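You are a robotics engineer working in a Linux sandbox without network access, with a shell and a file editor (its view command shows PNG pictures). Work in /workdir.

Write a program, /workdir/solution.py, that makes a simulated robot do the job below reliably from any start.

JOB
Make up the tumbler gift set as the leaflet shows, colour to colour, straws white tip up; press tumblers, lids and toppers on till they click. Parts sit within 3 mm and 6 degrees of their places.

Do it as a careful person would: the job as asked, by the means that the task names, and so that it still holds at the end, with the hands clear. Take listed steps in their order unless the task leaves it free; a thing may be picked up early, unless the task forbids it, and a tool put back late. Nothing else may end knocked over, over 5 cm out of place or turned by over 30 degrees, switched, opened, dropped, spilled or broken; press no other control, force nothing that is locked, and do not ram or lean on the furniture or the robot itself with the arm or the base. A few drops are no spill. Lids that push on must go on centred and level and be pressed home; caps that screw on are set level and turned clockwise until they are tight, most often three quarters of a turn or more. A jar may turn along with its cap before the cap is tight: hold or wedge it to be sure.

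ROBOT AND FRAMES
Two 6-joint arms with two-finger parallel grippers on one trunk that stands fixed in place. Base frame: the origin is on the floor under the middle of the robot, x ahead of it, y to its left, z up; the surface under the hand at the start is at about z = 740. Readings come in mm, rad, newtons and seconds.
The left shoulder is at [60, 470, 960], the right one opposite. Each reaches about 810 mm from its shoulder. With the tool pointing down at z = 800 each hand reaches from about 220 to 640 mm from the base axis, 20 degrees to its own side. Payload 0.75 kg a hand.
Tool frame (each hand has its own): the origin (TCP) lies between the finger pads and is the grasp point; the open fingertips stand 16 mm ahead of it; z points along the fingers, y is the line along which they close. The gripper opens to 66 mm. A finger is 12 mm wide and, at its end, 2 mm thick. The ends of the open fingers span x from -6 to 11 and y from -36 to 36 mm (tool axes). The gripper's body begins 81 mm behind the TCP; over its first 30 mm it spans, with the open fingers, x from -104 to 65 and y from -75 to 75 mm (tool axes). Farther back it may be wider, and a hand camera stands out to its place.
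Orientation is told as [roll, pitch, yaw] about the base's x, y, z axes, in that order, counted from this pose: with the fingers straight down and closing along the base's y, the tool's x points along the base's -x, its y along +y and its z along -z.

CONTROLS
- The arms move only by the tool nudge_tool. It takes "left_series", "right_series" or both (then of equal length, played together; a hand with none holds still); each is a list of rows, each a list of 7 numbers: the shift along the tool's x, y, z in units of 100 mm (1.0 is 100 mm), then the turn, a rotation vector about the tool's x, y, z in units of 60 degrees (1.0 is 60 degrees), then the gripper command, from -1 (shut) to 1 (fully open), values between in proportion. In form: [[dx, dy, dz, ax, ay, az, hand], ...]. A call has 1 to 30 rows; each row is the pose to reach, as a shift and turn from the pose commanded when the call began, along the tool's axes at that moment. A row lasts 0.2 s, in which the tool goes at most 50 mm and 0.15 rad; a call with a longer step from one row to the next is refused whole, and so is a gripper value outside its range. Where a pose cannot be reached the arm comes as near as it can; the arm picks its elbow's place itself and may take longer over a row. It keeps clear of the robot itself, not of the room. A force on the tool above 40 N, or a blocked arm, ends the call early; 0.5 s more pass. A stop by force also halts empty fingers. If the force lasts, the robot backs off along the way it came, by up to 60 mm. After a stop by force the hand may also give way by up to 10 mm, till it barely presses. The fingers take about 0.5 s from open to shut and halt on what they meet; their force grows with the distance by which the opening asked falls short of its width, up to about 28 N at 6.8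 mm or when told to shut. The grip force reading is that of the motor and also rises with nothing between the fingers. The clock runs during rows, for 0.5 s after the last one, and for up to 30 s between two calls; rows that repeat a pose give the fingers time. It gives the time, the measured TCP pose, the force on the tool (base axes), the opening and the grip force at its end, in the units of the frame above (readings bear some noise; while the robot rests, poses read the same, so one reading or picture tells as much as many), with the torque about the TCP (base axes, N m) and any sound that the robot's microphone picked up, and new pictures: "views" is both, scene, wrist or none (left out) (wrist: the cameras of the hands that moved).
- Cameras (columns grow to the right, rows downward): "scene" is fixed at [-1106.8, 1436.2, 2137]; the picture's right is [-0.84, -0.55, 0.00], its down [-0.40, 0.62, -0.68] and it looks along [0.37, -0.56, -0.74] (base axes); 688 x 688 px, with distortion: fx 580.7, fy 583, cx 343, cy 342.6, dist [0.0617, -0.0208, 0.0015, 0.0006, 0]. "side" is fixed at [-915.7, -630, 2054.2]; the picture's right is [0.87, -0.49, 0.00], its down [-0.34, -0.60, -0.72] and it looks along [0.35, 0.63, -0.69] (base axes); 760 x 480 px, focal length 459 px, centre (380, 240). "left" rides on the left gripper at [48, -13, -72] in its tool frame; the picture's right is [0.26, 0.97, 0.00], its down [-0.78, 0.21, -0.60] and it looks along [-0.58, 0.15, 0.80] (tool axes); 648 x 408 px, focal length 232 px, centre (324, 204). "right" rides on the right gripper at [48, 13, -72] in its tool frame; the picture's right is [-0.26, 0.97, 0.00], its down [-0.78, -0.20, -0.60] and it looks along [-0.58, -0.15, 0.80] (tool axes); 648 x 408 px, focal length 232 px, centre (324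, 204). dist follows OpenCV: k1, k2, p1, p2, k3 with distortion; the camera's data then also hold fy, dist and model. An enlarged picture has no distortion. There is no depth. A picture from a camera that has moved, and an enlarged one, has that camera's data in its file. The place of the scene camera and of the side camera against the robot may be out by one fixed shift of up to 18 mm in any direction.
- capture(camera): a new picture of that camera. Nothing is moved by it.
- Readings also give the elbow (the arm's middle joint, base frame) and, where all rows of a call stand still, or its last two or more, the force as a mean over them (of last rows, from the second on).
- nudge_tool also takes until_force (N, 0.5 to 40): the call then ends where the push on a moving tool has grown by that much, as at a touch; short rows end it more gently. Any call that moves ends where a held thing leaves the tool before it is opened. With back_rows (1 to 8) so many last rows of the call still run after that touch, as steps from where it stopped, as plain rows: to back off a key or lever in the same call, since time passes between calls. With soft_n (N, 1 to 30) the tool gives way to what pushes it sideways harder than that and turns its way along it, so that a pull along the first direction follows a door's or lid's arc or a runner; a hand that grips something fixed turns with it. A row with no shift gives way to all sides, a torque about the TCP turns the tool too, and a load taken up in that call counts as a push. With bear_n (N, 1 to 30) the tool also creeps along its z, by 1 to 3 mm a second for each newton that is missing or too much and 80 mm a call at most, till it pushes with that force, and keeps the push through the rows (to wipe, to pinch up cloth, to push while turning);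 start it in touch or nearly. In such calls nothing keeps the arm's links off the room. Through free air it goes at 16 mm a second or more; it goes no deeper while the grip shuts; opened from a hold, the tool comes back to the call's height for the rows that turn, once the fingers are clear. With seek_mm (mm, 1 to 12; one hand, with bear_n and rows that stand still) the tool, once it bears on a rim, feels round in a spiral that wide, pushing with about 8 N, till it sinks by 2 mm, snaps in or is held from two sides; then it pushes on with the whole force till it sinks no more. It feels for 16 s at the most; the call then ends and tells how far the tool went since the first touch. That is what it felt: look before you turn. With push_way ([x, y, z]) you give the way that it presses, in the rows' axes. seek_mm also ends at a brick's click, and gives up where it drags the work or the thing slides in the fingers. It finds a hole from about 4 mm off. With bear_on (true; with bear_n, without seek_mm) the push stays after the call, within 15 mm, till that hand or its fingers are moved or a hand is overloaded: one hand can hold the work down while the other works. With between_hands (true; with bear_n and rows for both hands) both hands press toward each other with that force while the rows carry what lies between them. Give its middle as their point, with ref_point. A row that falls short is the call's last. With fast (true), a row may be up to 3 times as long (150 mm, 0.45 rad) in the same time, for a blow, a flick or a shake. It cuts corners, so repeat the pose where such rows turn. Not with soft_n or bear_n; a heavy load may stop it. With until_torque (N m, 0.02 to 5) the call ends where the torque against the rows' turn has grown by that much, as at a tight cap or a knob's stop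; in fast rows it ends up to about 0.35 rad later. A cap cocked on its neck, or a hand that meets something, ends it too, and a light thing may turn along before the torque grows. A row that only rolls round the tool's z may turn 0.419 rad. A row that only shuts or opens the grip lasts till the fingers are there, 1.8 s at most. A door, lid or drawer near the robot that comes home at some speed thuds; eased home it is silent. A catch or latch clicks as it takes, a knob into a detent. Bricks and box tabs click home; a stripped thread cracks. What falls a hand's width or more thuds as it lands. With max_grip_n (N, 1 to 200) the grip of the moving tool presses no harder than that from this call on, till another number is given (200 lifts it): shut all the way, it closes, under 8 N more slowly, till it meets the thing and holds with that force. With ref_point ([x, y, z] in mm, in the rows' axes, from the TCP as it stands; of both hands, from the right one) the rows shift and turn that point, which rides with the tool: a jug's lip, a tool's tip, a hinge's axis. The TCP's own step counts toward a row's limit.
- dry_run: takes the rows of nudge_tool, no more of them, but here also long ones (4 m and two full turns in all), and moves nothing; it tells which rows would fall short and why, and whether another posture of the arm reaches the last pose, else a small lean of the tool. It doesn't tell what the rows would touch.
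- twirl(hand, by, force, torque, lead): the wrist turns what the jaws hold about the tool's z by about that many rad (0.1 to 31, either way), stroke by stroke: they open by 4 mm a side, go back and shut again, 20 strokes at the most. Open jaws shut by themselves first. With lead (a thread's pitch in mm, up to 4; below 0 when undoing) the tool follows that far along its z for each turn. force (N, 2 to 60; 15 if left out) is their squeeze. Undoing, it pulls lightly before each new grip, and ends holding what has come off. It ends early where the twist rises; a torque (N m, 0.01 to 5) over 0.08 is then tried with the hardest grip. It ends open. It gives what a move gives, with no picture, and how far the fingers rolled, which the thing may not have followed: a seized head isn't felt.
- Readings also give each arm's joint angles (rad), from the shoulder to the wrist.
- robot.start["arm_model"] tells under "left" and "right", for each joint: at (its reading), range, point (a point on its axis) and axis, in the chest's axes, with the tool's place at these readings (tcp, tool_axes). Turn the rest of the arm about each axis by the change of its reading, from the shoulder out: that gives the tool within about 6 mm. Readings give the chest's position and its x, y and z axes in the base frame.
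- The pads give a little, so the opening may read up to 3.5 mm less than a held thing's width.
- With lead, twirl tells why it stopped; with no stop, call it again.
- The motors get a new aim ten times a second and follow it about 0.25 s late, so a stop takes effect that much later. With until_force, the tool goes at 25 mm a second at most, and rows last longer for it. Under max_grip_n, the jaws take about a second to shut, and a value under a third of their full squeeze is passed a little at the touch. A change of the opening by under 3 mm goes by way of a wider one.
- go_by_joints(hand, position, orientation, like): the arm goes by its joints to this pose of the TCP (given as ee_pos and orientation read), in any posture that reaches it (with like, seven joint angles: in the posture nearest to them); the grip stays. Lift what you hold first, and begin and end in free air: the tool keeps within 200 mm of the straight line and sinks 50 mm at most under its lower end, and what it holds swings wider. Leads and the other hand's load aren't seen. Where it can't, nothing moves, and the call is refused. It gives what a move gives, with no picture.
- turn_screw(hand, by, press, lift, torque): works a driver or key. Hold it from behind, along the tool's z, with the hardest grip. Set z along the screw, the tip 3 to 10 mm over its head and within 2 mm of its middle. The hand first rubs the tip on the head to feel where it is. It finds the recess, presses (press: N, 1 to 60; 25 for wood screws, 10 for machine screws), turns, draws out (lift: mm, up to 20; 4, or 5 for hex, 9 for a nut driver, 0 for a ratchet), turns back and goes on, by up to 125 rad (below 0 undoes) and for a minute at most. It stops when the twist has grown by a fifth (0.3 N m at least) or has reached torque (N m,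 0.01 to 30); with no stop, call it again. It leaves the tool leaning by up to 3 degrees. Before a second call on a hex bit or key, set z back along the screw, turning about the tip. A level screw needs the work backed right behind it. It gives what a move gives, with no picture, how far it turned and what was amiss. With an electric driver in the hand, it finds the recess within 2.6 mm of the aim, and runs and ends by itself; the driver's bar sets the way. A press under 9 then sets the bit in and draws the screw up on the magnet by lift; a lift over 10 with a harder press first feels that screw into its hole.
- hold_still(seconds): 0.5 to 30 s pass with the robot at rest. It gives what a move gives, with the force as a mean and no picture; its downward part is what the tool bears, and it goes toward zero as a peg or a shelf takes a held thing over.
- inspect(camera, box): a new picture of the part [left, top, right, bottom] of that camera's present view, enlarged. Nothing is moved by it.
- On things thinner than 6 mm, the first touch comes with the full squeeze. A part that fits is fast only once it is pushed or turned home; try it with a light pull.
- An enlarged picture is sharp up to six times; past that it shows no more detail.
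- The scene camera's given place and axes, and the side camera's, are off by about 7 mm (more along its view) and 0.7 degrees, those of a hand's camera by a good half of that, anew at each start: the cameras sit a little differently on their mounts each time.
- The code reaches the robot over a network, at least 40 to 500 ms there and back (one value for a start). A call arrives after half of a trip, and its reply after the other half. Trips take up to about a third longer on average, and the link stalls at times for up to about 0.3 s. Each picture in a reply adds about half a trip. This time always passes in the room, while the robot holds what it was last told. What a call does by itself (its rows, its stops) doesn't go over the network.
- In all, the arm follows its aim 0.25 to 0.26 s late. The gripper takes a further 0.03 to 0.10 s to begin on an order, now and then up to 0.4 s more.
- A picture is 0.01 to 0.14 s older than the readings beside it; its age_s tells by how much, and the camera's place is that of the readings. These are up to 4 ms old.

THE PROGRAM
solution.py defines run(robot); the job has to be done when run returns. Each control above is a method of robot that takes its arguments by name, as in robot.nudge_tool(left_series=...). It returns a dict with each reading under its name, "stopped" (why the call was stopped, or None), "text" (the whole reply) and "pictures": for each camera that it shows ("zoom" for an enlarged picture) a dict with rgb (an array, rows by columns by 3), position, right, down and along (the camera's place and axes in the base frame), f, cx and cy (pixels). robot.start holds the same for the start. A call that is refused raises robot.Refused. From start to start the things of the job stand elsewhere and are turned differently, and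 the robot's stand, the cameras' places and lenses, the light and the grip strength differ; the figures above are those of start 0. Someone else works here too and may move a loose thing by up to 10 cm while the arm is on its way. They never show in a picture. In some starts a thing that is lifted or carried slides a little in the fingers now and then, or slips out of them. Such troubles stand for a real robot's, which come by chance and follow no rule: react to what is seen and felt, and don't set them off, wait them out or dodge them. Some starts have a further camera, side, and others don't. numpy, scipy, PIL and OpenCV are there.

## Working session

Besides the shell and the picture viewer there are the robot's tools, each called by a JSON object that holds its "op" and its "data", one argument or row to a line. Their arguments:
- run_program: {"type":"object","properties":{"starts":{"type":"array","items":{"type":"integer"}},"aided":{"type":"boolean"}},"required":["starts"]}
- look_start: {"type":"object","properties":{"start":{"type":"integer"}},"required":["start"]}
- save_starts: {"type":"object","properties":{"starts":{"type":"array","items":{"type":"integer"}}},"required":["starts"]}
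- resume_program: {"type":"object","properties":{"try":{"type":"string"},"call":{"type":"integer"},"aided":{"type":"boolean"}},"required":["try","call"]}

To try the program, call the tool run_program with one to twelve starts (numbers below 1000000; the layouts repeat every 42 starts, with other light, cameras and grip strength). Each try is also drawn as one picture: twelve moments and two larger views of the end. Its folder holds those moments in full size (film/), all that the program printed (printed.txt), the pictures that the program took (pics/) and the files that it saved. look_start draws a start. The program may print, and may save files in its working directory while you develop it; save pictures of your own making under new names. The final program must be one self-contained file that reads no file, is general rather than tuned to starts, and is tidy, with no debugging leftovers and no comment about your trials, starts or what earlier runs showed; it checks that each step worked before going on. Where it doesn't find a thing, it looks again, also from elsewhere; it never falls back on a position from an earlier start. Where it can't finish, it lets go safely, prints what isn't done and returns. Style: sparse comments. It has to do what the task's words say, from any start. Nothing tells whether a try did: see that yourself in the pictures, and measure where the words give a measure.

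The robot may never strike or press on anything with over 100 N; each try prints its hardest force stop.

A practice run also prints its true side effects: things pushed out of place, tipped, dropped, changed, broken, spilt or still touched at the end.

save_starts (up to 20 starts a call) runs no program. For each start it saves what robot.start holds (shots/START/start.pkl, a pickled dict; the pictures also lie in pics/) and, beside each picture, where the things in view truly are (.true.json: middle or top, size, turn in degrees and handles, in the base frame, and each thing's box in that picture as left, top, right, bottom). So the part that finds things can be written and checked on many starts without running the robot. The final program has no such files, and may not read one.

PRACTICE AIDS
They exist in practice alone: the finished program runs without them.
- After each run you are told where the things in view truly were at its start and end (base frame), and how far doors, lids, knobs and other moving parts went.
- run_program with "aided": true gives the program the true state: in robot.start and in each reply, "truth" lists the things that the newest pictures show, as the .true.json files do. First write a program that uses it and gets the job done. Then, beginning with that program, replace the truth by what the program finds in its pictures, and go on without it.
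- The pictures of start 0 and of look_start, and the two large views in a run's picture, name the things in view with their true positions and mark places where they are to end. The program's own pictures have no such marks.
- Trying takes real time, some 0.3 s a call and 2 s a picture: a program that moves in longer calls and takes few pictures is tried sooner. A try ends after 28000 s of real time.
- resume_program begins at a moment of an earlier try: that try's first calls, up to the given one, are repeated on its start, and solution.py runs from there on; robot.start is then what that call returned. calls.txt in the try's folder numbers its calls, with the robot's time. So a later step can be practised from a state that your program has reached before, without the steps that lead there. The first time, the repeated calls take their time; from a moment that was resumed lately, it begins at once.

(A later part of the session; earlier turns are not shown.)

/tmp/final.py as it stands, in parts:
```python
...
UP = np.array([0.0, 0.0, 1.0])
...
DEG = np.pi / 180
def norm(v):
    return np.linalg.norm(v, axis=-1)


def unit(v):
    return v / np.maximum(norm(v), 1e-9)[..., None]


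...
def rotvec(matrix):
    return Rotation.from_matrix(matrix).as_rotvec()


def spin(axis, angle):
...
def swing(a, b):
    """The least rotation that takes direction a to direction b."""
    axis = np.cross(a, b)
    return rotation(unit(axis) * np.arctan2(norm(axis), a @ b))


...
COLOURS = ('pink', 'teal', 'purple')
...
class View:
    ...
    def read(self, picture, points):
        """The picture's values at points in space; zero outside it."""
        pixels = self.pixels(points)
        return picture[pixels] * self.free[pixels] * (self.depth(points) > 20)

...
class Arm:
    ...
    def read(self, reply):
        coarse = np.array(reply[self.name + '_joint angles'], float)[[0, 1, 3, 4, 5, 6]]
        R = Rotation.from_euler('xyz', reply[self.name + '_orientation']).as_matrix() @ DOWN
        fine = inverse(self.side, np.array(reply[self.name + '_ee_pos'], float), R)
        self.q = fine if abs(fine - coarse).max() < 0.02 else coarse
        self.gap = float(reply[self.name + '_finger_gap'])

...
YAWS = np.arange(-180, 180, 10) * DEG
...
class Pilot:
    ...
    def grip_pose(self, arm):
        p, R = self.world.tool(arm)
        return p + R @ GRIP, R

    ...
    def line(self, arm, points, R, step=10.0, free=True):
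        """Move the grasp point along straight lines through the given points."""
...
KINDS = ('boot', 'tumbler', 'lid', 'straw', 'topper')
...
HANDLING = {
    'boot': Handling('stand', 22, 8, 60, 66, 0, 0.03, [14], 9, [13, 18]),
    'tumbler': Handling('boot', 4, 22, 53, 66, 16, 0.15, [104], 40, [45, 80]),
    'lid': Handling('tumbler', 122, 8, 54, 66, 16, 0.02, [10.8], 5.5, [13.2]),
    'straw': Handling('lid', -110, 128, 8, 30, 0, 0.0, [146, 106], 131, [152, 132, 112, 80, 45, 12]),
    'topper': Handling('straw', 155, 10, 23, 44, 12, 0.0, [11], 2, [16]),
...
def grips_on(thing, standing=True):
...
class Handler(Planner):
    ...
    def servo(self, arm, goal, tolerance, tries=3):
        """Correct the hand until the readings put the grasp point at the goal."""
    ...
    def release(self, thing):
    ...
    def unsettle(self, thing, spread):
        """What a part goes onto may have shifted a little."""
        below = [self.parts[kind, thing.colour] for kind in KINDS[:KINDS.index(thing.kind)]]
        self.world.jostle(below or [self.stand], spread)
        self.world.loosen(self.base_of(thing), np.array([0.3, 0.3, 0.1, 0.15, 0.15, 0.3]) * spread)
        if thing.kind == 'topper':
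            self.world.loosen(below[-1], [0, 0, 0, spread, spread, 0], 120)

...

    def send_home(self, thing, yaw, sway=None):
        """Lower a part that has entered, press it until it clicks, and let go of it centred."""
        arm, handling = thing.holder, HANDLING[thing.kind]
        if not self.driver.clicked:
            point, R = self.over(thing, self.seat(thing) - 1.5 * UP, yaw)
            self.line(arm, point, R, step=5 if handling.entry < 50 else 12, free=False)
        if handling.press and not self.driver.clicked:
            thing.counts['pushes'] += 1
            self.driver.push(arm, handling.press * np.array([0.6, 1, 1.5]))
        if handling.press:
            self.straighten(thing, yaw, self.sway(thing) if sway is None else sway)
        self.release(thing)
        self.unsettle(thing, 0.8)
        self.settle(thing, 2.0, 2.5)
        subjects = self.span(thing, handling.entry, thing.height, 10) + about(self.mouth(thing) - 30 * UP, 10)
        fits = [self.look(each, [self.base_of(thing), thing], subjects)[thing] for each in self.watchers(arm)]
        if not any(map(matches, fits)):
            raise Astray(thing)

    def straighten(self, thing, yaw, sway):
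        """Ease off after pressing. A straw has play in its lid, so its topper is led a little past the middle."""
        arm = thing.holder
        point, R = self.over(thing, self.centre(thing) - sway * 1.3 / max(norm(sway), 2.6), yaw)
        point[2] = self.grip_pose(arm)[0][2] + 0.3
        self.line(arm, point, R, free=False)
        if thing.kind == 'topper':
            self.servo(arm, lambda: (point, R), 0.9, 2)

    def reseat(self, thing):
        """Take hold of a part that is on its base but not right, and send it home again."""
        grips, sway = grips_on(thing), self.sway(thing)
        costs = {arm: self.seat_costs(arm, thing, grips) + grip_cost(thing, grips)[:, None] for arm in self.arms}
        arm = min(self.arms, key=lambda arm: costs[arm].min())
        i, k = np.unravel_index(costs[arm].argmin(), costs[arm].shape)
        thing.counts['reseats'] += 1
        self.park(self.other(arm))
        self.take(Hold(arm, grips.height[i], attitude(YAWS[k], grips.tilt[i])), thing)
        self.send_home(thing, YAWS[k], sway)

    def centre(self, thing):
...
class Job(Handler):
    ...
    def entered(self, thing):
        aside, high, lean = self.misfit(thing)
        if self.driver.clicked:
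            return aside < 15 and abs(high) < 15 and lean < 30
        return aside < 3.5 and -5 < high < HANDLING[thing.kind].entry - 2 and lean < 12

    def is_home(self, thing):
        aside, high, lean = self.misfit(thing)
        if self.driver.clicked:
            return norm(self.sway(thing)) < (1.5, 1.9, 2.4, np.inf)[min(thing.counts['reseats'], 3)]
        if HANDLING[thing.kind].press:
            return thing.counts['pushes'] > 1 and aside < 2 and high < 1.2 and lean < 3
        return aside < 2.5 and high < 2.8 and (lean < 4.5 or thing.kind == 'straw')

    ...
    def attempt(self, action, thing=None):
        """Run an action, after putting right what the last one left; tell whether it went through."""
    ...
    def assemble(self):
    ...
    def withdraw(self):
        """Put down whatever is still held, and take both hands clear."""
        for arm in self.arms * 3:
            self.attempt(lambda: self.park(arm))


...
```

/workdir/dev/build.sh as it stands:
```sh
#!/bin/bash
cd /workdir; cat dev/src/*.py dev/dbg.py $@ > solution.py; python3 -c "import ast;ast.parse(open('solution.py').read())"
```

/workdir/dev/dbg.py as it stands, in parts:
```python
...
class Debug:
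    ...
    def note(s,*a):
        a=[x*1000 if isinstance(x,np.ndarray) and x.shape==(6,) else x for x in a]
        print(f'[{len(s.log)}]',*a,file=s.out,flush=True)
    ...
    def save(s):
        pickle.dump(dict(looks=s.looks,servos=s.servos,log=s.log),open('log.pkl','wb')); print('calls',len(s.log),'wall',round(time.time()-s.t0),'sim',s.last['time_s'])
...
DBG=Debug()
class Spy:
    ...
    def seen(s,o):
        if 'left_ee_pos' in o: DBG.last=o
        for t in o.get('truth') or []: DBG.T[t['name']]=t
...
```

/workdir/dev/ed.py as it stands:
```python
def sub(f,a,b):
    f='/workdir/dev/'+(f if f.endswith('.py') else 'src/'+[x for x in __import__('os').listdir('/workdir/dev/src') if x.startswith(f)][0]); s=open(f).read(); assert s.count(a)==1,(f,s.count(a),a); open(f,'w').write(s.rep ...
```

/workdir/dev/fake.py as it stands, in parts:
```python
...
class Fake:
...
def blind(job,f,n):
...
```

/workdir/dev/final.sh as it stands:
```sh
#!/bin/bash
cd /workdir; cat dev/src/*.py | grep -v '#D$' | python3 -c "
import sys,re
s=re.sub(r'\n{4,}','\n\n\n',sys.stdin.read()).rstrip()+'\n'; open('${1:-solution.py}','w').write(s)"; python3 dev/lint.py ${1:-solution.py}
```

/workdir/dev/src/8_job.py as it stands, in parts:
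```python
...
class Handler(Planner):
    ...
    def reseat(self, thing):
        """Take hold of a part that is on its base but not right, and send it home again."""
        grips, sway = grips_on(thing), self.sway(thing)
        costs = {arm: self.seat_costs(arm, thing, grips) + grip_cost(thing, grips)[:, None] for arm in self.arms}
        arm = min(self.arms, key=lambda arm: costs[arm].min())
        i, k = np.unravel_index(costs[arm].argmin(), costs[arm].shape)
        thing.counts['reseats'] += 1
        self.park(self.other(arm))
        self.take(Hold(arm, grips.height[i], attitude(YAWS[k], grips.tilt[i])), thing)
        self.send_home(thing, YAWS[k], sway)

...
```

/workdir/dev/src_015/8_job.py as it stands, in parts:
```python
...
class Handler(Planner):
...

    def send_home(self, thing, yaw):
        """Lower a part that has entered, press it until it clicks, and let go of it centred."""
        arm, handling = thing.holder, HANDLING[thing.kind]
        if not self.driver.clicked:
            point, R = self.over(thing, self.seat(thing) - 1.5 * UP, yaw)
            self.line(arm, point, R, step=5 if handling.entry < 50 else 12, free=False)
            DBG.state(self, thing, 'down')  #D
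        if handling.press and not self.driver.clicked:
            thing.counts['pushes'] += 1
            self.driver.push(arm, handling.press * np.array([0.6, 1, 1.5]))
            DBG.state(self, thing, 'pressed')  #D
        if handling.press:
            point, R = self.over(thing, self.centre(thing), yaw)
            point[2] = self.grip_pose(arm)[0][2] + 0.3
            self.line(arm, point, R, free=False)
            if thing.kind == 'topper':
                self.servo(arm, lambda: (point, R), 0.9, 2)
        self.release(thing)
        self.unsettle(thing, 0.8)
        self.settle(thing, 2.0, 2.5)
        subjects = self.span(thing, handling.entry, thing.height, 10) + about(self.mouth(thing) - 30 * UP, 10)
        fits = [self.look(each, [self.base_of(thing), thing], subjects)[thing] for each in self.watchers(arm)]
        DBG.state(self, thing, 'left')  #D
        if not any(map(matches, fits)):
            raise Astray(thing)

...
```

```bash
cd /workdir; export OMP_NUM_THREADS=1 OPENBLAS_NUM_THREADS=1; cat > /tmp/e.py <<'E'
exec(open('/workdir/dev/ed.py').read())
sub('8','''    def send_home(self, thing, yaw, sway=None):''','''    def send_home(self, thing, yaw):''')
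sub('8','''            self.straighten(thing, yaw, self.sway(thing) if sway is None else sway)
        self.release(thing)
        self.unsettle(thing, 0.8)
''','''            self.ease_off(thing, yaw)
        self.leave(thing)

    def leave(self, thing):
        """Let go of a part that is on its base, and see how it sits."""
        arm, handling = thing.holder, HANDLING[thing.kind]
        self.release(thing)
        self.unsettle(thing, 0.8)
''')
sub('8','''    def straighten(self, thing, yaw, sway):
        """Ease off after pressing. A straw has play in its lid, so its topper is led a little past the middle."""
        arm = thing.holder
''','''    def ease_off(self, thing, yaw):
        """Stop pressing. A straw has play in its lid, so its topper is led a little past the middle."""
        arm, sway = thing.holder, self.sway(thing)
''')
sub('8','''    def reseat(self, thing):
        """Take hold of a part that is on its base but not right, and send it home again."""
''','''    def plumb(self, thing, sway):
        """A straw leans when its foot is off to the other side: lift it by its topper and stand it upright."""
        arm, centre, middle = thing.holder, self.centre(thing), self.world.point(thing, thing.height / 2)
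        foot = centre - unit(sway) * min(2.6 * (norm(sway) - 1), 7) - UP * HANDLING[thing.kind].seat
        (point, R), turn = self.grip_pose(arm), swing(middle - foot, UP)
        point, R = np.r_[centre[:2], middle[2]] + turn @ (point - middle), turn @ R
        self.line(arm, point + 4 * UP, R, step=3, free=False)
        self.servo(arm, lambda: (point + 4 * UP, R), 1.2, 2)
        self.line(arm, point, R, step=3, free=False)
        DBG.note('  plumbed', self.grip_pose(arm)[0] - point, rotvec(self.grip_pose(arm)[1] @ R.T) / DEG, 'turn', rotvec(turn) / DEG)  #D
        self.leave(thing)

    def reseat(self, thing):
        """Take hold of a part that is on its base but not right, and put that right."""
''')
sub('8','''        self.send_home(thing, YAWS[k], sway)
''','''        if self.driver.clicked:
            self.plumb(thing, sway)
        else:
            self.send_home(thing, YAWS[k])
''')
sub('8','''(1.5, 1.9, 2.4, np.inf)[min(thing.counts['reseats'], 3)]''','''(1.5, 1.8, 2.1, 2.4, 2.6, np.inf)[min(thing.counts['reseats'], 5)]''')
E
python3 /tmp/e.py; cat > dev/m3.py <<'E'
def run(robot):
    import traceback
    job=Job(Spy(robot)); rng=np.random.default_rng(int(abs(robot.start['left_ee_pos'][0])*10)); c=COLOURS[rng.integers(3)]
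    def next_part():
        for k in KINDS:
            t=job.parts[k,c]
            if not t.seated: return t if t.counts['steps']<30 and t.counts['mishaps']<6 else None
    job.next_part=next_part; job.review=lambda:None; job.look_ahead=lambda:None
    try:
        job.assemble(); t=job.parts['topper',c]; plumb=job.plumb; out=[]
        while t.seated and len(DBG.log)<600:
            fake=spin(2,rng.uniform(0,7))[:,0]*rng.uniform(2.8,4); DBG.note('UPSET',fake); t.seated=False; job.driver.clicked=True
            job.plumb=lambda th,s:plumb(th,fake); job.attempt(lambda:job.reseat(t),t); job.plumb=plumb; t.counts.clear(); t.counts['steps']=1
            k=len(job.seen); job.assemble(); out.append(job.seen[k:])
        print('sways',out); job.withdraw()
    except Exception: traceback.print_exc(); DBG.note(traceback.format_exc())
    finally: DBG.save()
_home=Job.is_home; Job.seen=[]
def is_home(s,t):
    if t.kind=='topper': s.seen.append(round(float(norm(s.sway(t))),1))
    return _home(s,t)
Job.is_home=is_home
E
dev/final.sh /tmp/final.py; dev/build.sh dev/m3.py; cat > /tmp/a.py <<'E'
exec(open('/workdir/dev/fake.py').read().split("if __name__")[0])
exec(open('/workdir/dev/m3.py').read())
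f=Fake(3); J=Job
def Job(r):
    job=J(r); blind(job,f,3); return job
DBG.save=lambda:None
run(f)
E
python3 /tmp/a.py | tail -12
```

```text
unused local carved {'total'}
2450 lines
[592]   plumbed [-0.  0. -0.] [0. 0. 0.] turn [ 1.4 -0.8  0. ]
[594] home? teal topper aside 0.0 high 0.0 lean 0.0 True [ 0.   0.  13.5]
[594] UPSET [ 3.5 -1.3  0. ]
[594]   travel left lift 0 pull 0 spare 5 ends [26.7 33. ]
[596]   servo [-0.  0. -0.]
[597]   servo [-0.  0. -0.]
[598]   gap 23.0 ('F', [0, 0, 0], 0)
[599]   servo [-0.  0. -0.]
[600]   plumbed [-0.  0. -0.] [0. 0. 0.] turn [-0.8 -2.2  0. ]
[602] home? teal topper aside 0.0 high 0.0 lean 0.0 True [ 0.   0.  13.5]
sways [[0.0], [0.0], [0.0], [0.0], [0.0], [0.0], [0.0], [0.0], [0.0], [0.0], [0.0], [0.0], [0.0], [0.0], [0.0], [0.0], [0.0], [0.0], [0.0], [0.0], [0.0], [0.0], [0.0], [0.0], [0.0], [0.0], [0.0], [0.0], [0.0], [0.0], [0.0], [0.0], [0.0], [0.0], [0.0], [0.0], [0.0], [0.0], [0.0], [0.0], [0.0], [0.0], [0.0], [0.0], [0.0], [0.0], [0.0], [0.0], [0.0], [0.0], [0.0], [0.0], [0.0], [0.0], [0.0], [0.0], [0.0], [0.0], [0.0], [0.0], [0.0], [0.0], [0.0], [0.0]]
[602]   travel left lift 0 pull 0 spare 5 ends [26.8 60. ]
```

```bash
cd /workdir; cat > /tmp/e.py <<'E'
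exec(open('/workdir/dev/ed.py').read())
sub('8','''        grips, sway = grips_on(thing), self.sway(thing)
''','''        grips, sway, fast = grips_on(thing), self.sway(thing), self.driver.clicked
''')
sub('8','''        if self.driver.clicked:
            self.plumb(''','''        if fast:
            self.plumb(''')
sub('m3.py','<600','<500')
E
python3 /tmp/e.py; dev/build.sh dev/m3.py
```

```text
(no output)
```

{"op": "run_program", "data": {
  "starts": [682,639,725,464,13,25]
}}

```text
start 682: the program ran to its end; ended at 909 s after 522 calls; force stops 0; side effects: none; picture: runs/019_start682/film.png
truly, at the start (base frame, mm): gift stand middle [512.0, 97.0, 755.0], turned 107.0 degrees; pink boot middle [700.0, 347.0, 753.0], turned 152.0 degrees; pink straw middle [435.0, -226.0, 826.0], turned -90.0 degrees; teal boot middle [308.0, 129.0, 753.0], turned -8.0 degrees; teal straw middle [530.0, -226.0, 826.0], turned -90.0 degrees; purple boot middle [342.0, 343.0, 757.0], turned 22.0 degrees; purple straw middle [340.0, -226.0, 826.0], turned -90.0 degrees; pink skinny tumbler middle [486.0, 499.0, 805.0], turned -23.0 degrees; pink straw lid middle [660.0, -216.0, 749.0], turned -4.0 degrees; pink straw topper middle [476.0, -358.0, 752.0], turned 166.0 degrees; teal skinny tumbler middle [391.0, 508.0, 805.0], turned -100.0 degrees; teal straw lid middle [463.0, -153.0, 753.0], turned 178.0 degrees; teal straw topper middle [537.0, -177.0, 756.0], turned 145.0 degrees; purple skinny tumbler middle [518.0, 343.0, 809.0], turned 38.0 degrees; purple straw lid middle [391.0, -381.0, 749.0], turned -90.0 degrees; purple straw topper middle [293.0, -27.0, 752.0], turned -164.0 degrees
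truly, at the end (base frame, mm): gift stand middle [512.0, 97.0, 755.0], turned 107.0 degrees; pink boot middle [700.0, 347.0, 753.0], turned 152.0 degrees; pink straw middle [434.0, -226.0, 826.0], turned -90.0 degrees; teal boot middle [507.0, 95.0, 775.0], turned 27.0 degrees; teal straw middle [507.0, 95.0, 861.0], turned 9.0 degrees; purple boot middle [342.0, 343.0, 757.0], turned 22.0 degrees; purple straw middle [339.0, -226.0, 826.0], turned -90.0 degrees; pink skinny tumbler middle [486.0, 499.0, 805.0], turned -23.0 degrees; pink straw lid middle [660.0, -216.0, 749.0], turned -4.0 degrees; pink straw topper middle [476.0, -358.0, 752.0], turned 166.0 degrees; teal skinny tumbler middle [507.0, 95.0, 831.0], turned -149.0 degrees; teal straw lid middle [507.0, 95.0, 897.0], turned -94.0 degrees; teal straw topper middle [507.0, 95.0, 946.0], turned -125.0 degrees; purple skinny tumbler middle [518.0, 343.0, 809.0], turned 38.0 degrees; purple straw lid middle [391.0, -381.0, 749.0], turned -90.0 degrees; purple straw topper middle [293.0, -27.0, 752.0], turned -164.0 degrees
sways [[3.3, 0.6], [2.1, 0.5], [2.4, 0.7], [1.7, 0.2], [2.4, 0.1], [2.3, 0.6], [2.3, 1.9, 1.8], [2.8, 0.7], [2.5, 0.4], [3.4, 0.2], [2.4, 0.4]]
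calls 522 wall 1583 sim 908.8

start 639: the program ran to its end; ended at 854 s after 521 calls; force stops 0; side effects: none; picture: runs/019_start639/film.png
truly, at the start (base frame, mm): gift stand middle [425.0, 250.0, 755.0], turned -90.0 degrees; pink boot middle [695.0, 593.0, 753.0], turned 107.0 degrees; pink straw middle [385.0, -76.0, 826.0], turned -90.0 degrees; teal boot middle [528.0, 344.0, 753.0], turned 174.0 degrees; teal straw middle [480.0, -76.0, 826.0], turned -90.0 degrees; purple boot middle [335.0, 464.0, 757.0], turned 38.0 degrees; purple straw middle [290.0, -76.0, 826.0], turned -90.0 degrees; pink skinny tumbler middle [427.0, 483.0, 809.0], turned -4.0 degrees; pink straw lid middle [312.0, 279.0, 749.0], turned -11.0 degrees; pink straw topper middle [340.0, -193.0, 752.0], turned -40.0 degrees; teal skinny tumbler middle [392.0, 646.0, 805.0], turned -90.0 degrees; teal straw lid middle [310.0, 131.0, 749.0], turned 3.0 degrees; teal straw topper middle [424.0, -32.0, 756.0], turned 44.0 degrees; purple skinny tumbler middle [578.0, 638.0, 805.0], turned -23.0 degrees; purple straw lid middle [412.0, 56.0, 753.0], turned 65.0 degrees; purple straw topper middle [444.0, -92.0, 756.0], turned 38.0 degrees
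truly, at the end (base frame, mm): gift stand middle [425.0, 250.0, 755.0], turned -90.0 degrees; pink boot middle [695.0, 593.0, 753.0], turned 107.0 degrees; pink straw middle [386.0, -75.0, 826.0], turned -90.0 degrees; teal boot middle [528.0, 344.0, 753.0], turned 174.0 degrees; teal straw middle [481.0, -75.0, 826.0], turned -90.0 degrees; purple boot middle [432.0, 164.0, 775.0], turned -61.0 degrees; purple straw middle [432.0, 165.0, 861.0], turned -59.0 degrees; pink skinny tumbler middle [427.0, 483.0, 809.0], turned -4.0 degrees; pink straw lid middle [312.0, 279.0, 749.0], turned -11.0 degrees; pink straw topper middle [340.0, -193.0, 752.0], turned -40.0 degrees; teal skinny tumbler middle [392.0, 646.0, 805.0], turned -90.0 degrees; teal straw lid middle [310.0, 131.0, 749.0], turned 3.0 degrees; teal straw topper middle [426.0, 39.0, 756.0], turned 45.0 degrees; purple skinny tumbler middle [432.0, 164.0, 831.0], turned -153.0 degrees; purple straw lid middle [432.0, 164.0, 897.0], turned 95.0 degrees; purple straw topper middle [432.0, 164.0, 946.0], turned -71.0 degrees
sways [[3.5, 0.5], [2.3, 0.2], [2.5, 0.4], [2.5, 2.0, 0.7], [0.2], [2.7, 0.3], [2.4, 0.4], [2.1, 0.7], [3.0, 0.3], [2.8, 1.4], [2.4, 0.1], [2.8, 0.3]]
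calls 521 wall 1598 sim 853.9

start 725: the program ran to its end; ended at 825 s after 520 calls; force stops 0; side effects: none; picture: runs/019_start725/film.png
truly, at the start (base frame, mm): gift stand middle [470.0, -10.0, 755.0], turned -88.0 degrees; pink boot middle [585.0, 119.0, 753.0], turned 0.0 degrees; pink straw middle [435.0, -326.0, 826.0], turned -90.0 degrees; teal boot middle [467.0, 202.0, 757.0], turned 59.0 degrees; teal straw middle [530.0, -326.0, 826.0], turned -90.0 degrees; purple boot middle [325.0, 234.0, 757.0], turned 140.0 degrees; purple straw middle [340.0, -326.0, 826.0], turned -90.0 degrees; pink skinny tumbler middle [456.0, 310.0, 809.0], turned 24.0 degrees; pink straw lid middle [691.0, -281.0, 749.0], turned 138.0 degrees; pink straw topper middle [582.0, -58.0, 752.0], turned 2.0 degrees; teal skinny tumbler middle [681.0, 392.0, 805.0], turned -86.0 degrees; teal straw lid middle [406.0, -505.0, 749.0], turned 174.0 degrees; teal straw topper middle [620.0, -299.0, 752.0], turned 131.0 degrees; purple skinny tumbler middle [351.0, 397.0, 805.0], turned 16.0 degrees; purple straw lid middle [312.0, -89.0, 749.0], turned -1.0 degrees; purple straw topper middle [489.0, -297.0, 756.0], turned -57.0 degrees
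truly, at the end (base frame, mm): gift stand middle [470.0, -10.0, 755.0], turned -88.0 degrees; pink boot middle [585.0, 119.0, 753.0], turned 0.0 degrees; pink straw middle [436.0, -326.0, 826.0], turned -90.0 degrees; teal boot middle [467.0, 202.0, 757.0], turned 59.0 degrees; teal straw middle [531.0, -326.0, 826.0], turned -90.0 degrees; purple boot middle [480.0, -95.0, 775.0], turned 38.0 degrees; purple straw middle [479.0, -96.0, 861.0], turned -85.0 degrees; pink skinny tumbler middle [456.0, 310.0, 809.0], turned 23.0 degrees; pink straw lid middle [691.0, -281.0, 749.0], turned 138.0 degrees; pink straw topper middle [582.0, -58.0, 752.0], turned 2.0 degrees; teal skinny tumbler middle [681.0, 392.0, 805.0], turned -86.0 degrees; teal straw lid middle [406.0, -505.0, 749.0], turned 174.0 degrees; teal straw topper middle [620.0, -299.0, 752.0], turned 131.0 degrees; purple skinny tumbler middle [480.0, -95.0, 831.0], turned -93.0 degrees; purple straw lid middle [480.0, -95.0, 897.0], turned -20.0 degrees; purple straw topper middle [480.0, -95.0, 946.0], turned 77.0 degrees
sways [[3.5, 0.6], [3.0, 0.8], [2.4, 0.2], [2.2, 0.5], [3.2, 0.2], [0.4], [2.9, 0.9], [1.8, 0.6], [2.5, 0.6], [3.3, 0.1], [2.8, 0.3], [2.3, 0.2]]
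calls 520 wall 1587 sim 824.6

start 464: the program ran to its end; ended at 834 s after 518 calls; force stops 0; side effects: none; picture: runs/019_start464/film.png
truly, at the start (base frame, mm): gift stand middle [450.0, 51.0, 755.0], turned -89.0 degrees; pink boot middle [686.0, 314.0, 753.0], turned -126.0 degrees; pink straw middle [385.0, -276.0, 826.0], turned -90.0 degrees; teal boot middle [373.0, 266.0, 757.0], turned -69.0 degrees; teal straw middle [480.0, -276.0, 826.0], turned -90.0 degrees; purple boot middle [289.0, 89.0, 753.0], turned -168.0 degrees; purple straw middle [290.0, -276.0, 826.0], turned -90.0 degrees; pink skinny tumbler middle [357.0, 361.0, 809.0], turned 160.0 degrees; pink straw lid middle [298.0, -12.0, 749.0], turned 161.0 degrees; pink straw topper middle [447.0, -227.0, 756.0], turned -33.0 degrees; teal skinny tumbler middle [309.0, 457.0, 805.0], turned 94.0 degrees; teal straw lid middle [334.0, -385.0, 749.0], turned 44.0 degrees; teal straw topper middle [452.0, -370.0, 752.0], turned 70.0 degrees; purple skinny tumbler middle [454.0, 248.0, 809.0], turned -91.0 degrees; purple straw lid middle [340.0, -154.0, 753.0], turned 28.0 degrees; purple straw topper middle [506.0, -211.0, 756.0], turned 158.0 degrees
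truly, at the end (base frame, mm): gift stand middle [450.0, 51.0, 755.0], turned -89.0 degrees; pink boot middle [686.0, 314.0, 753.0], turned -126.0 degrees; pink straw middle [385.0, -276.0, 826.0], turned -90.0 degrees; teal boot middle [457.0, 52.0, 775.0], turned -155.0 degrees; teal straw middle [457.0, 52.0, 861.0], turned -14.0 degrees; purple boot middle [289.0, 89.0, 753.0], turned -168.0 degrees; purple straw middle [290.0, -276.0, 826.0], turned -90.0 degrees; pink skinny tumbler middle [357.0, 361.0, 809.0], turned 160.0 degrees; pink straw lid middle [298.0, -12.0, 749.0], turned 161.0 degrees; pink straw topper middle [447.0, -228.0, 756.0], turned -33.0 degrees; teal skinny tumbler middle [457.0, 52.0, 831.0], turned 50.0 degrees; teal straw lid middle [457.0, 52.0, 897.0], turned -15.0 degrees; teal straw topper middle [458.0, 50.0, 946.0], turned -147.0 degrees; purple skinny tumbler middle [454.0, 248.0, 809.0], turned -91.0 degrees; purple straw lid middle [340.0, -154.0, 753.0], turned 27.0 degrees; purple straw topper middle [506.0, -212.0, 756.0], turned 157.0 degrees
sways [[2.4, 1.7], [2.7, 0.8], [1.4], [1.9, 2.1, 1.3], [2.4, 1.0], [1.1], [2.3, 0.9], [1.8, 1.0], [2.0, 0.6], [2.4, 0.9], [1.5], [2.7, 1.2], [3.5, 1.6]]
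calls 518 wall 1572 sim 833.6

start 13: the program ran to its end; ended at 1056 s after 506 calls; force stops 0; side effects: none; picture: runs/019_start13/film.png
truly, at the start (base frame, mm): gift stand middle [523.0, 99.0, 755.0], turned -112.0 degrees; pink boot middle [352.0, 324.0, 757.0], turned 140.0 degrees; pink straw middle [435.0, -226.0, 826.0], turned -90.0 degrees; teal boot middle [512.0, 312.0, 757.0], turned 93.0 degrees; teal straw middle [530.0, -226.0, 826.0], turned -90.0 degrees; purple boot middle [638.0, 418.0, 753.0], turned 165.0 degrees; purple straw middle [340.0, -226.0, 826.0], turned -90.0 degrees; pink skinny tumbler middle [322.0, 508.0, 805.0], turned -176.0 degrees; pink straw lid middle [495.0, -144.0, 753.0], turned -68.0 degrees; pink straw topper middle [715.0, -266.0, 752.0], turned -71.0 degrees; teal skinny tumbler middle [360.0, 161.0, 805.0], turned 134.0 degrees; teal straw lid middle [328.0, -36.0, 749.0], turned 47.0 degrees; teal straw topper middle [345.0, -297.0, 752.0], turned -166.0 degrees; purple skinny tumbler middle [422.0, 509.0, 805.0], turned -131.0 degrees; purple straw lid middle [549.0, -279.0, 751.0], turned -93.0 degrees; purple straw topper middle [469.0, -300.0, 752.0], turned 30.0 degrees
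truly, at the end (base frame, mm): gift stand middle [523.0, 99.0, 755.0], turned -112.0 degrees; pink boot middle [352.0, 324.0, 757.0], turned 140.0 degrees; pink straw middle [435.0, -226.0, 826.0], turned -90.0 degrees; teal boot middle [527.0, 96.0, 775.0], turned 72.0 degrees; teal straw middle [526.0, 96.0, 861.0], turned 34.0 degrees; purple boot middle [638.0, 418.0, 753.0], turned 165.0 degrees; purple straw middle [340.0, -226.0, 826.0], turned -90.0 degrees; pink skinny tumbler middle [322.0, 508.0, 805.0], turned -176.0 degrees; pink straw lid middle [495.0, -144.0, 753.0], turned -68.0 degrees; pink straw topper middle [715.0, -266.0, 752.0], turned -71.0 degrees; teal skinny tumbler middle [527.0, 96.0, 831.0], turned 144.0 degrees; teal straw lid middle [527.0, 96.0, 897.0], turned 67.0 degrees; teal straw topper middle [527.0, 96.0, 946.0], turned 6.0 degrees; purple skinny tumbler middle [422.0, 509.0, 805.0], turned -131.0 degrees; purple straw lid middle [549.0, -279.0, 751.0], turned -93.0 degrees; purple straw topper middle [469.0, -300.0, 752.0], turned 30.0 degrees
the teal topper is not where it was
sways [[1.4], [2.4, 1.7], [0.4], [1.4], [2.2, 0.8], [2.2, 1.0], [2.4, 0.5], [2.5, 0.5], [1.5, 1.6], [2.3, 1.2], [2.6, 0.6]]
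calls 506 wall 1717 sim 1055.3

start 25: the program ran to its end; ended at 846 s after 514 calls; force stops 1, the hardest at 40 N; side effects: none; picture: runs/019_start25/film.png
truly, at the start (base frame, mm): gift stand middle [508.0, 14.0, 755.0], turned 0.0 degrees; pink boot middle [493.0, 148.0, 753.0], turned 81.0 degrees; pink straw middle [485.0, -276.0, 826.0], turned -90.0 degrees; teal boot middle [364.0, 160.0, 753.0], turned 82.0 degrees; teal straw middle [580.0, -276.0, 826.0], turned -90.0 degrees; purple boot middle [762.0, 379.0, 753.0], turned 132.0 degrees; purple straw middle [390.0, -276.0, 826.0], turned -90.0 degrees; pink skinny tumbler middle [545.0, 341.0, 809.0], turned -145.0 degrees; pink straw lid middle [589.0, -201.0, 753.0], turned -141.0 degrees; pink straw topper middle [334.0, -6.0, 752.0], turned 11.0 degrees; teal skinny tumbler middle [447.0, 360.0, 809.0], turned 167.0 degrees; teal straw lid middle [525.0, -408.0, 749.0], turned 172.0 degrees; teal straw topper middle [445.0, -74.0, 752.0], turned -154.0 degrees; purple skinny tumbler middle [502.0, 446.0, 805.0], turned -176.0 degrees; purple straw lid middle [498.0, -222.0, 753.0], turned -69.0 degrees; purple straw topper middle [610.0, -280.0, 756.0], turned -2.0 degrees
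truly, at the end (base frame, mm): gift stand middle [508.0, 14.0, 755.0], turned 0.0 degrees; pink boot middle [493.0, 148.0, 753.0], turned 81.0 degrees; pink straw middle [482.0, -277.0, 826.0], turned -90.0 degrees; teal boot middle [364.0, 160.0, 753.0], turned 82.0 degrees; teal straw middle [577.0, -277.0, 826.0], turned -89.0 degrees; purple boot middle [596.0, 20.0, 775.0], turned 123.0 degrees; purple straw middle [597.0, 20.0, 861.0], turned 44.0 degrees; pink skinny tumbler middle [545.0, 341.0, 809.0], turned -145.0 degrees; pink straw lid middle [587.0, -201.0, 753.0], turned -141.0 degrees; pink straw topper middle [334.0, -6.0, 752.0], turned 11.0 degrees; teal skinny tumbler middle [447.0, 360.0, 809.0], turned 167.0 degrees; teal straw lid middle [525.0, -408.0, 749.0], turned 172.0 degrees; teal straw topper middle [445.0, -74.0, 752.0], turned -154.0 degrees; purple skinny tumbler middle [596.0, 20.0, 831.0], turned -167.0 degrees; purple straw lid middle [596.0, 20.0, 897.0], turned 17.0 degrees; purple straw topper middle [595.0, 20.0, 946.0], turned 71.0 degrees
the right arm was stopped: stopped in row 15 (right hand): the force on the tool passed its limit at 40 N (the readings are from after the stop); the commanded pose is now the measured one
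sways [[2.1, 0.4], [1.8, 0.3], [1.5, 1.7], [2.8, 1.0], [2.7, 0.7], [2.6, 0.4], [2.0, 0.3], [2.3, 0.4], [2.5, 0.3], [2.5, 1.9, 0.3]]
calls 514 wall 1592 sim 846.0
```

```bash
cd /workdir && ls runs | tail -20 && grep -n MISHAP runs/019_start25/notes.txt; wc -l runs/019_start25/notes.txt; cat dev/nt.sh; cat dev/final.sh
```

```text
017_start14
017_start15
017_start25
017_start3
017_start6
017_start8
018_start421
018_start464
018_start508
018_start551
018_start595
018_start639
018_start682
018_start725
019_start13
019_start25
019_start464
019_start639
019_start682
019_start725
171:[175] MISHAP purple topper: the right arm was stopped: stopped in row 15 (right hand): the force on the tool passed its limit at 40 N (the readings are from after the stop); the commanded pose is now the measured one
716 runs/019_start25/notes.txt
#!/bin/bash
# nt.sh RUN from to
d=$(ls -d /workdir/runs/${1/_/_start}); awk -v a=$2 -v b=$3 '{n=substr($1,2)+0} n>=a&&n<=b' $d/notes.txt | grep -v "${4:-travel}" | sed -e 's/  */ /g' -e "s/'F', //" -e 's/TRUE//' -e 's/; the commanded pose.*//' | cut -c1-200
#!/bin/bash
cd /workdir; cat dev/src/*.py | grep -v '#D$' | python3 -c "
import sys,re
s=re.sub(r'\n{4,}','\n\n\n',sys.stdin.read()).rstrip()+'\n'; open('${1:-solution.py}','w').write(s)"; python3 dev/lint.py ${1:-solution.py}
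```

```bash
cd /workdir && sed -n 150,185p runs/019_start25/notes.txt | cut -c1-260; ls runs/019_start25; sed -n 165,182p runs/019_start25/calls.txt | cut -c1-250
```

```text
[155]   look r f334 purple lid 0 0.00 0 !! | purple straw 32 0.97 0
[156]   look l f812 purple lid 80 0.97 0 | purple straw 34 0.97 0
[158]   look r f332 purple lid 0 0.00 0 !! | purple straw 33 0.91 0
[159]   look l f927 purple lid 78 0.97 1 | purple straw 26 1.00 6
[160]   servo [-0.2  0.7  0.1]
[160]   above est off [  0.2   0.6 131.6] lean [-0.1  0. ]  ('F', [6.0, 5.1, 1.0], 33.0) 6.9 
[161]   in est off [  1.1  -0.3 125.2] lean [-0.2 -0.2]  ('F', [2.0, 1.9, -0.1], 33.2) 6.9 
[162]   down est off [ 0.1  1.9 -0. ] lean [-0.  -0.2]  ('F', [4.9, 4.0, -1.7], 33.1) 6.9 
[165]   look r f368 purple lid 33 0.94 1 | purple straw 53 0.64 1
[166]   look l f1112 purple lid 80 0.99 1 | purple straw 56 0.89 1
[166]   left est off [0.4 0.9 0.3] lean [-0.  -0.1]  ('F', [-6.9, -5.5, -2.2], 0.1) 23.7 
[166] home? purple straw aside 0.8 high 0.3 lean 0.1 False [ 0.4  0.7 82.8]
[166] purple topper: right cost 13.6 tilt 10 yaw -20 h 16 axis z 1.00 skew 0 [372. -84. 742.] None
[166]   travel left lift 0 pull 0 spare 36 ends [60. 60.]
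[167]   travel right lift 180 pull 0 spare 1 ends [27.4  4.3]
[169]   look r f543 purple topper 86 0.88 0
[171]   look r f523 purple topper 85 0.91 1
[171]   servo [10.8  3.4 32.7]
[172]   servo [14.   5.2 33. ]
[173]   servo [13.   5.1 32.9]
[175]    TEXT stopped in row 15 (right hand): the force on the tool passed its limit at 40 N (the readings are from after the stop); the commanded pose is now the measured one ['stops so far: 1, the hardest at 40 N', 'stopped in row 15 (right hand): the force 
[175] MISHAP purple topper: the right arm was stopped: stopped in row 15 (right hand): the force on the tool passed its limit at 40 N (the readings are from after the stop); the commanded pose is now the measured one
[176]    TEXT None ['stops so far: 1, the hardest at 40 N']
[177]    TEXT None ['stops so far: 1, the hardest at 40 N']
[178]    TEXT None ['stops so far: 1, the hardest at 40 N']
[179]    TEXT None ['stops so far: 1, the hardest at 40 N']
[180]    TEXT None ['stops so far: 1, the hardest at 40 N']
[180] purple topper: right cost 16.3 tilt 1 yaw -20 h 15 axis z 1.00 skew 0 [372. -84. 742.] None
[180]   travel right lift 0 pull 0 spare 3 ends [2.8 5.4]
[181]    TEXT None ['stops so far: 1, the hardest at 40 N']
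[182]   look r f569 purple topper 93 0.95 2
[183]    TEXT None ['stops so far: 1, the hardest at 40 N']
[184]   look r f463 purple topper 71 0.82 1
[184]   servo [-2.4 -1.6 -4.6]
[185]    TEXT None ['stops so far: 1, the hardest at 40 N']
[186]   look r f400 purple topper 77 0.95 2
calls.txt
film
film.png
log.pkl
notes.txt
pics
printed.txt
solution.py
165 319.2 s inspect
166 319.6 s inspect
167 326.2 s nudge_tool
168 332.9 s nudge_tool
169 333.0 s inspect
170 335.6 s nudge_tool
171 335.8 s inspect
172 338.5 s nudge_tool
173 340.9 s nudge_tool
174 343.4 s nudge_tool
175 346.9 s nudge_tool
176 348.1 s nudge_tool
177 349.0 s go_by_joints
178 350.4 s nudge_tool
179 351.3 s go_by_joints
180 353.3 s nudge_tool
181 358.1 s nudge_tool
182 358.2 s inspect
```

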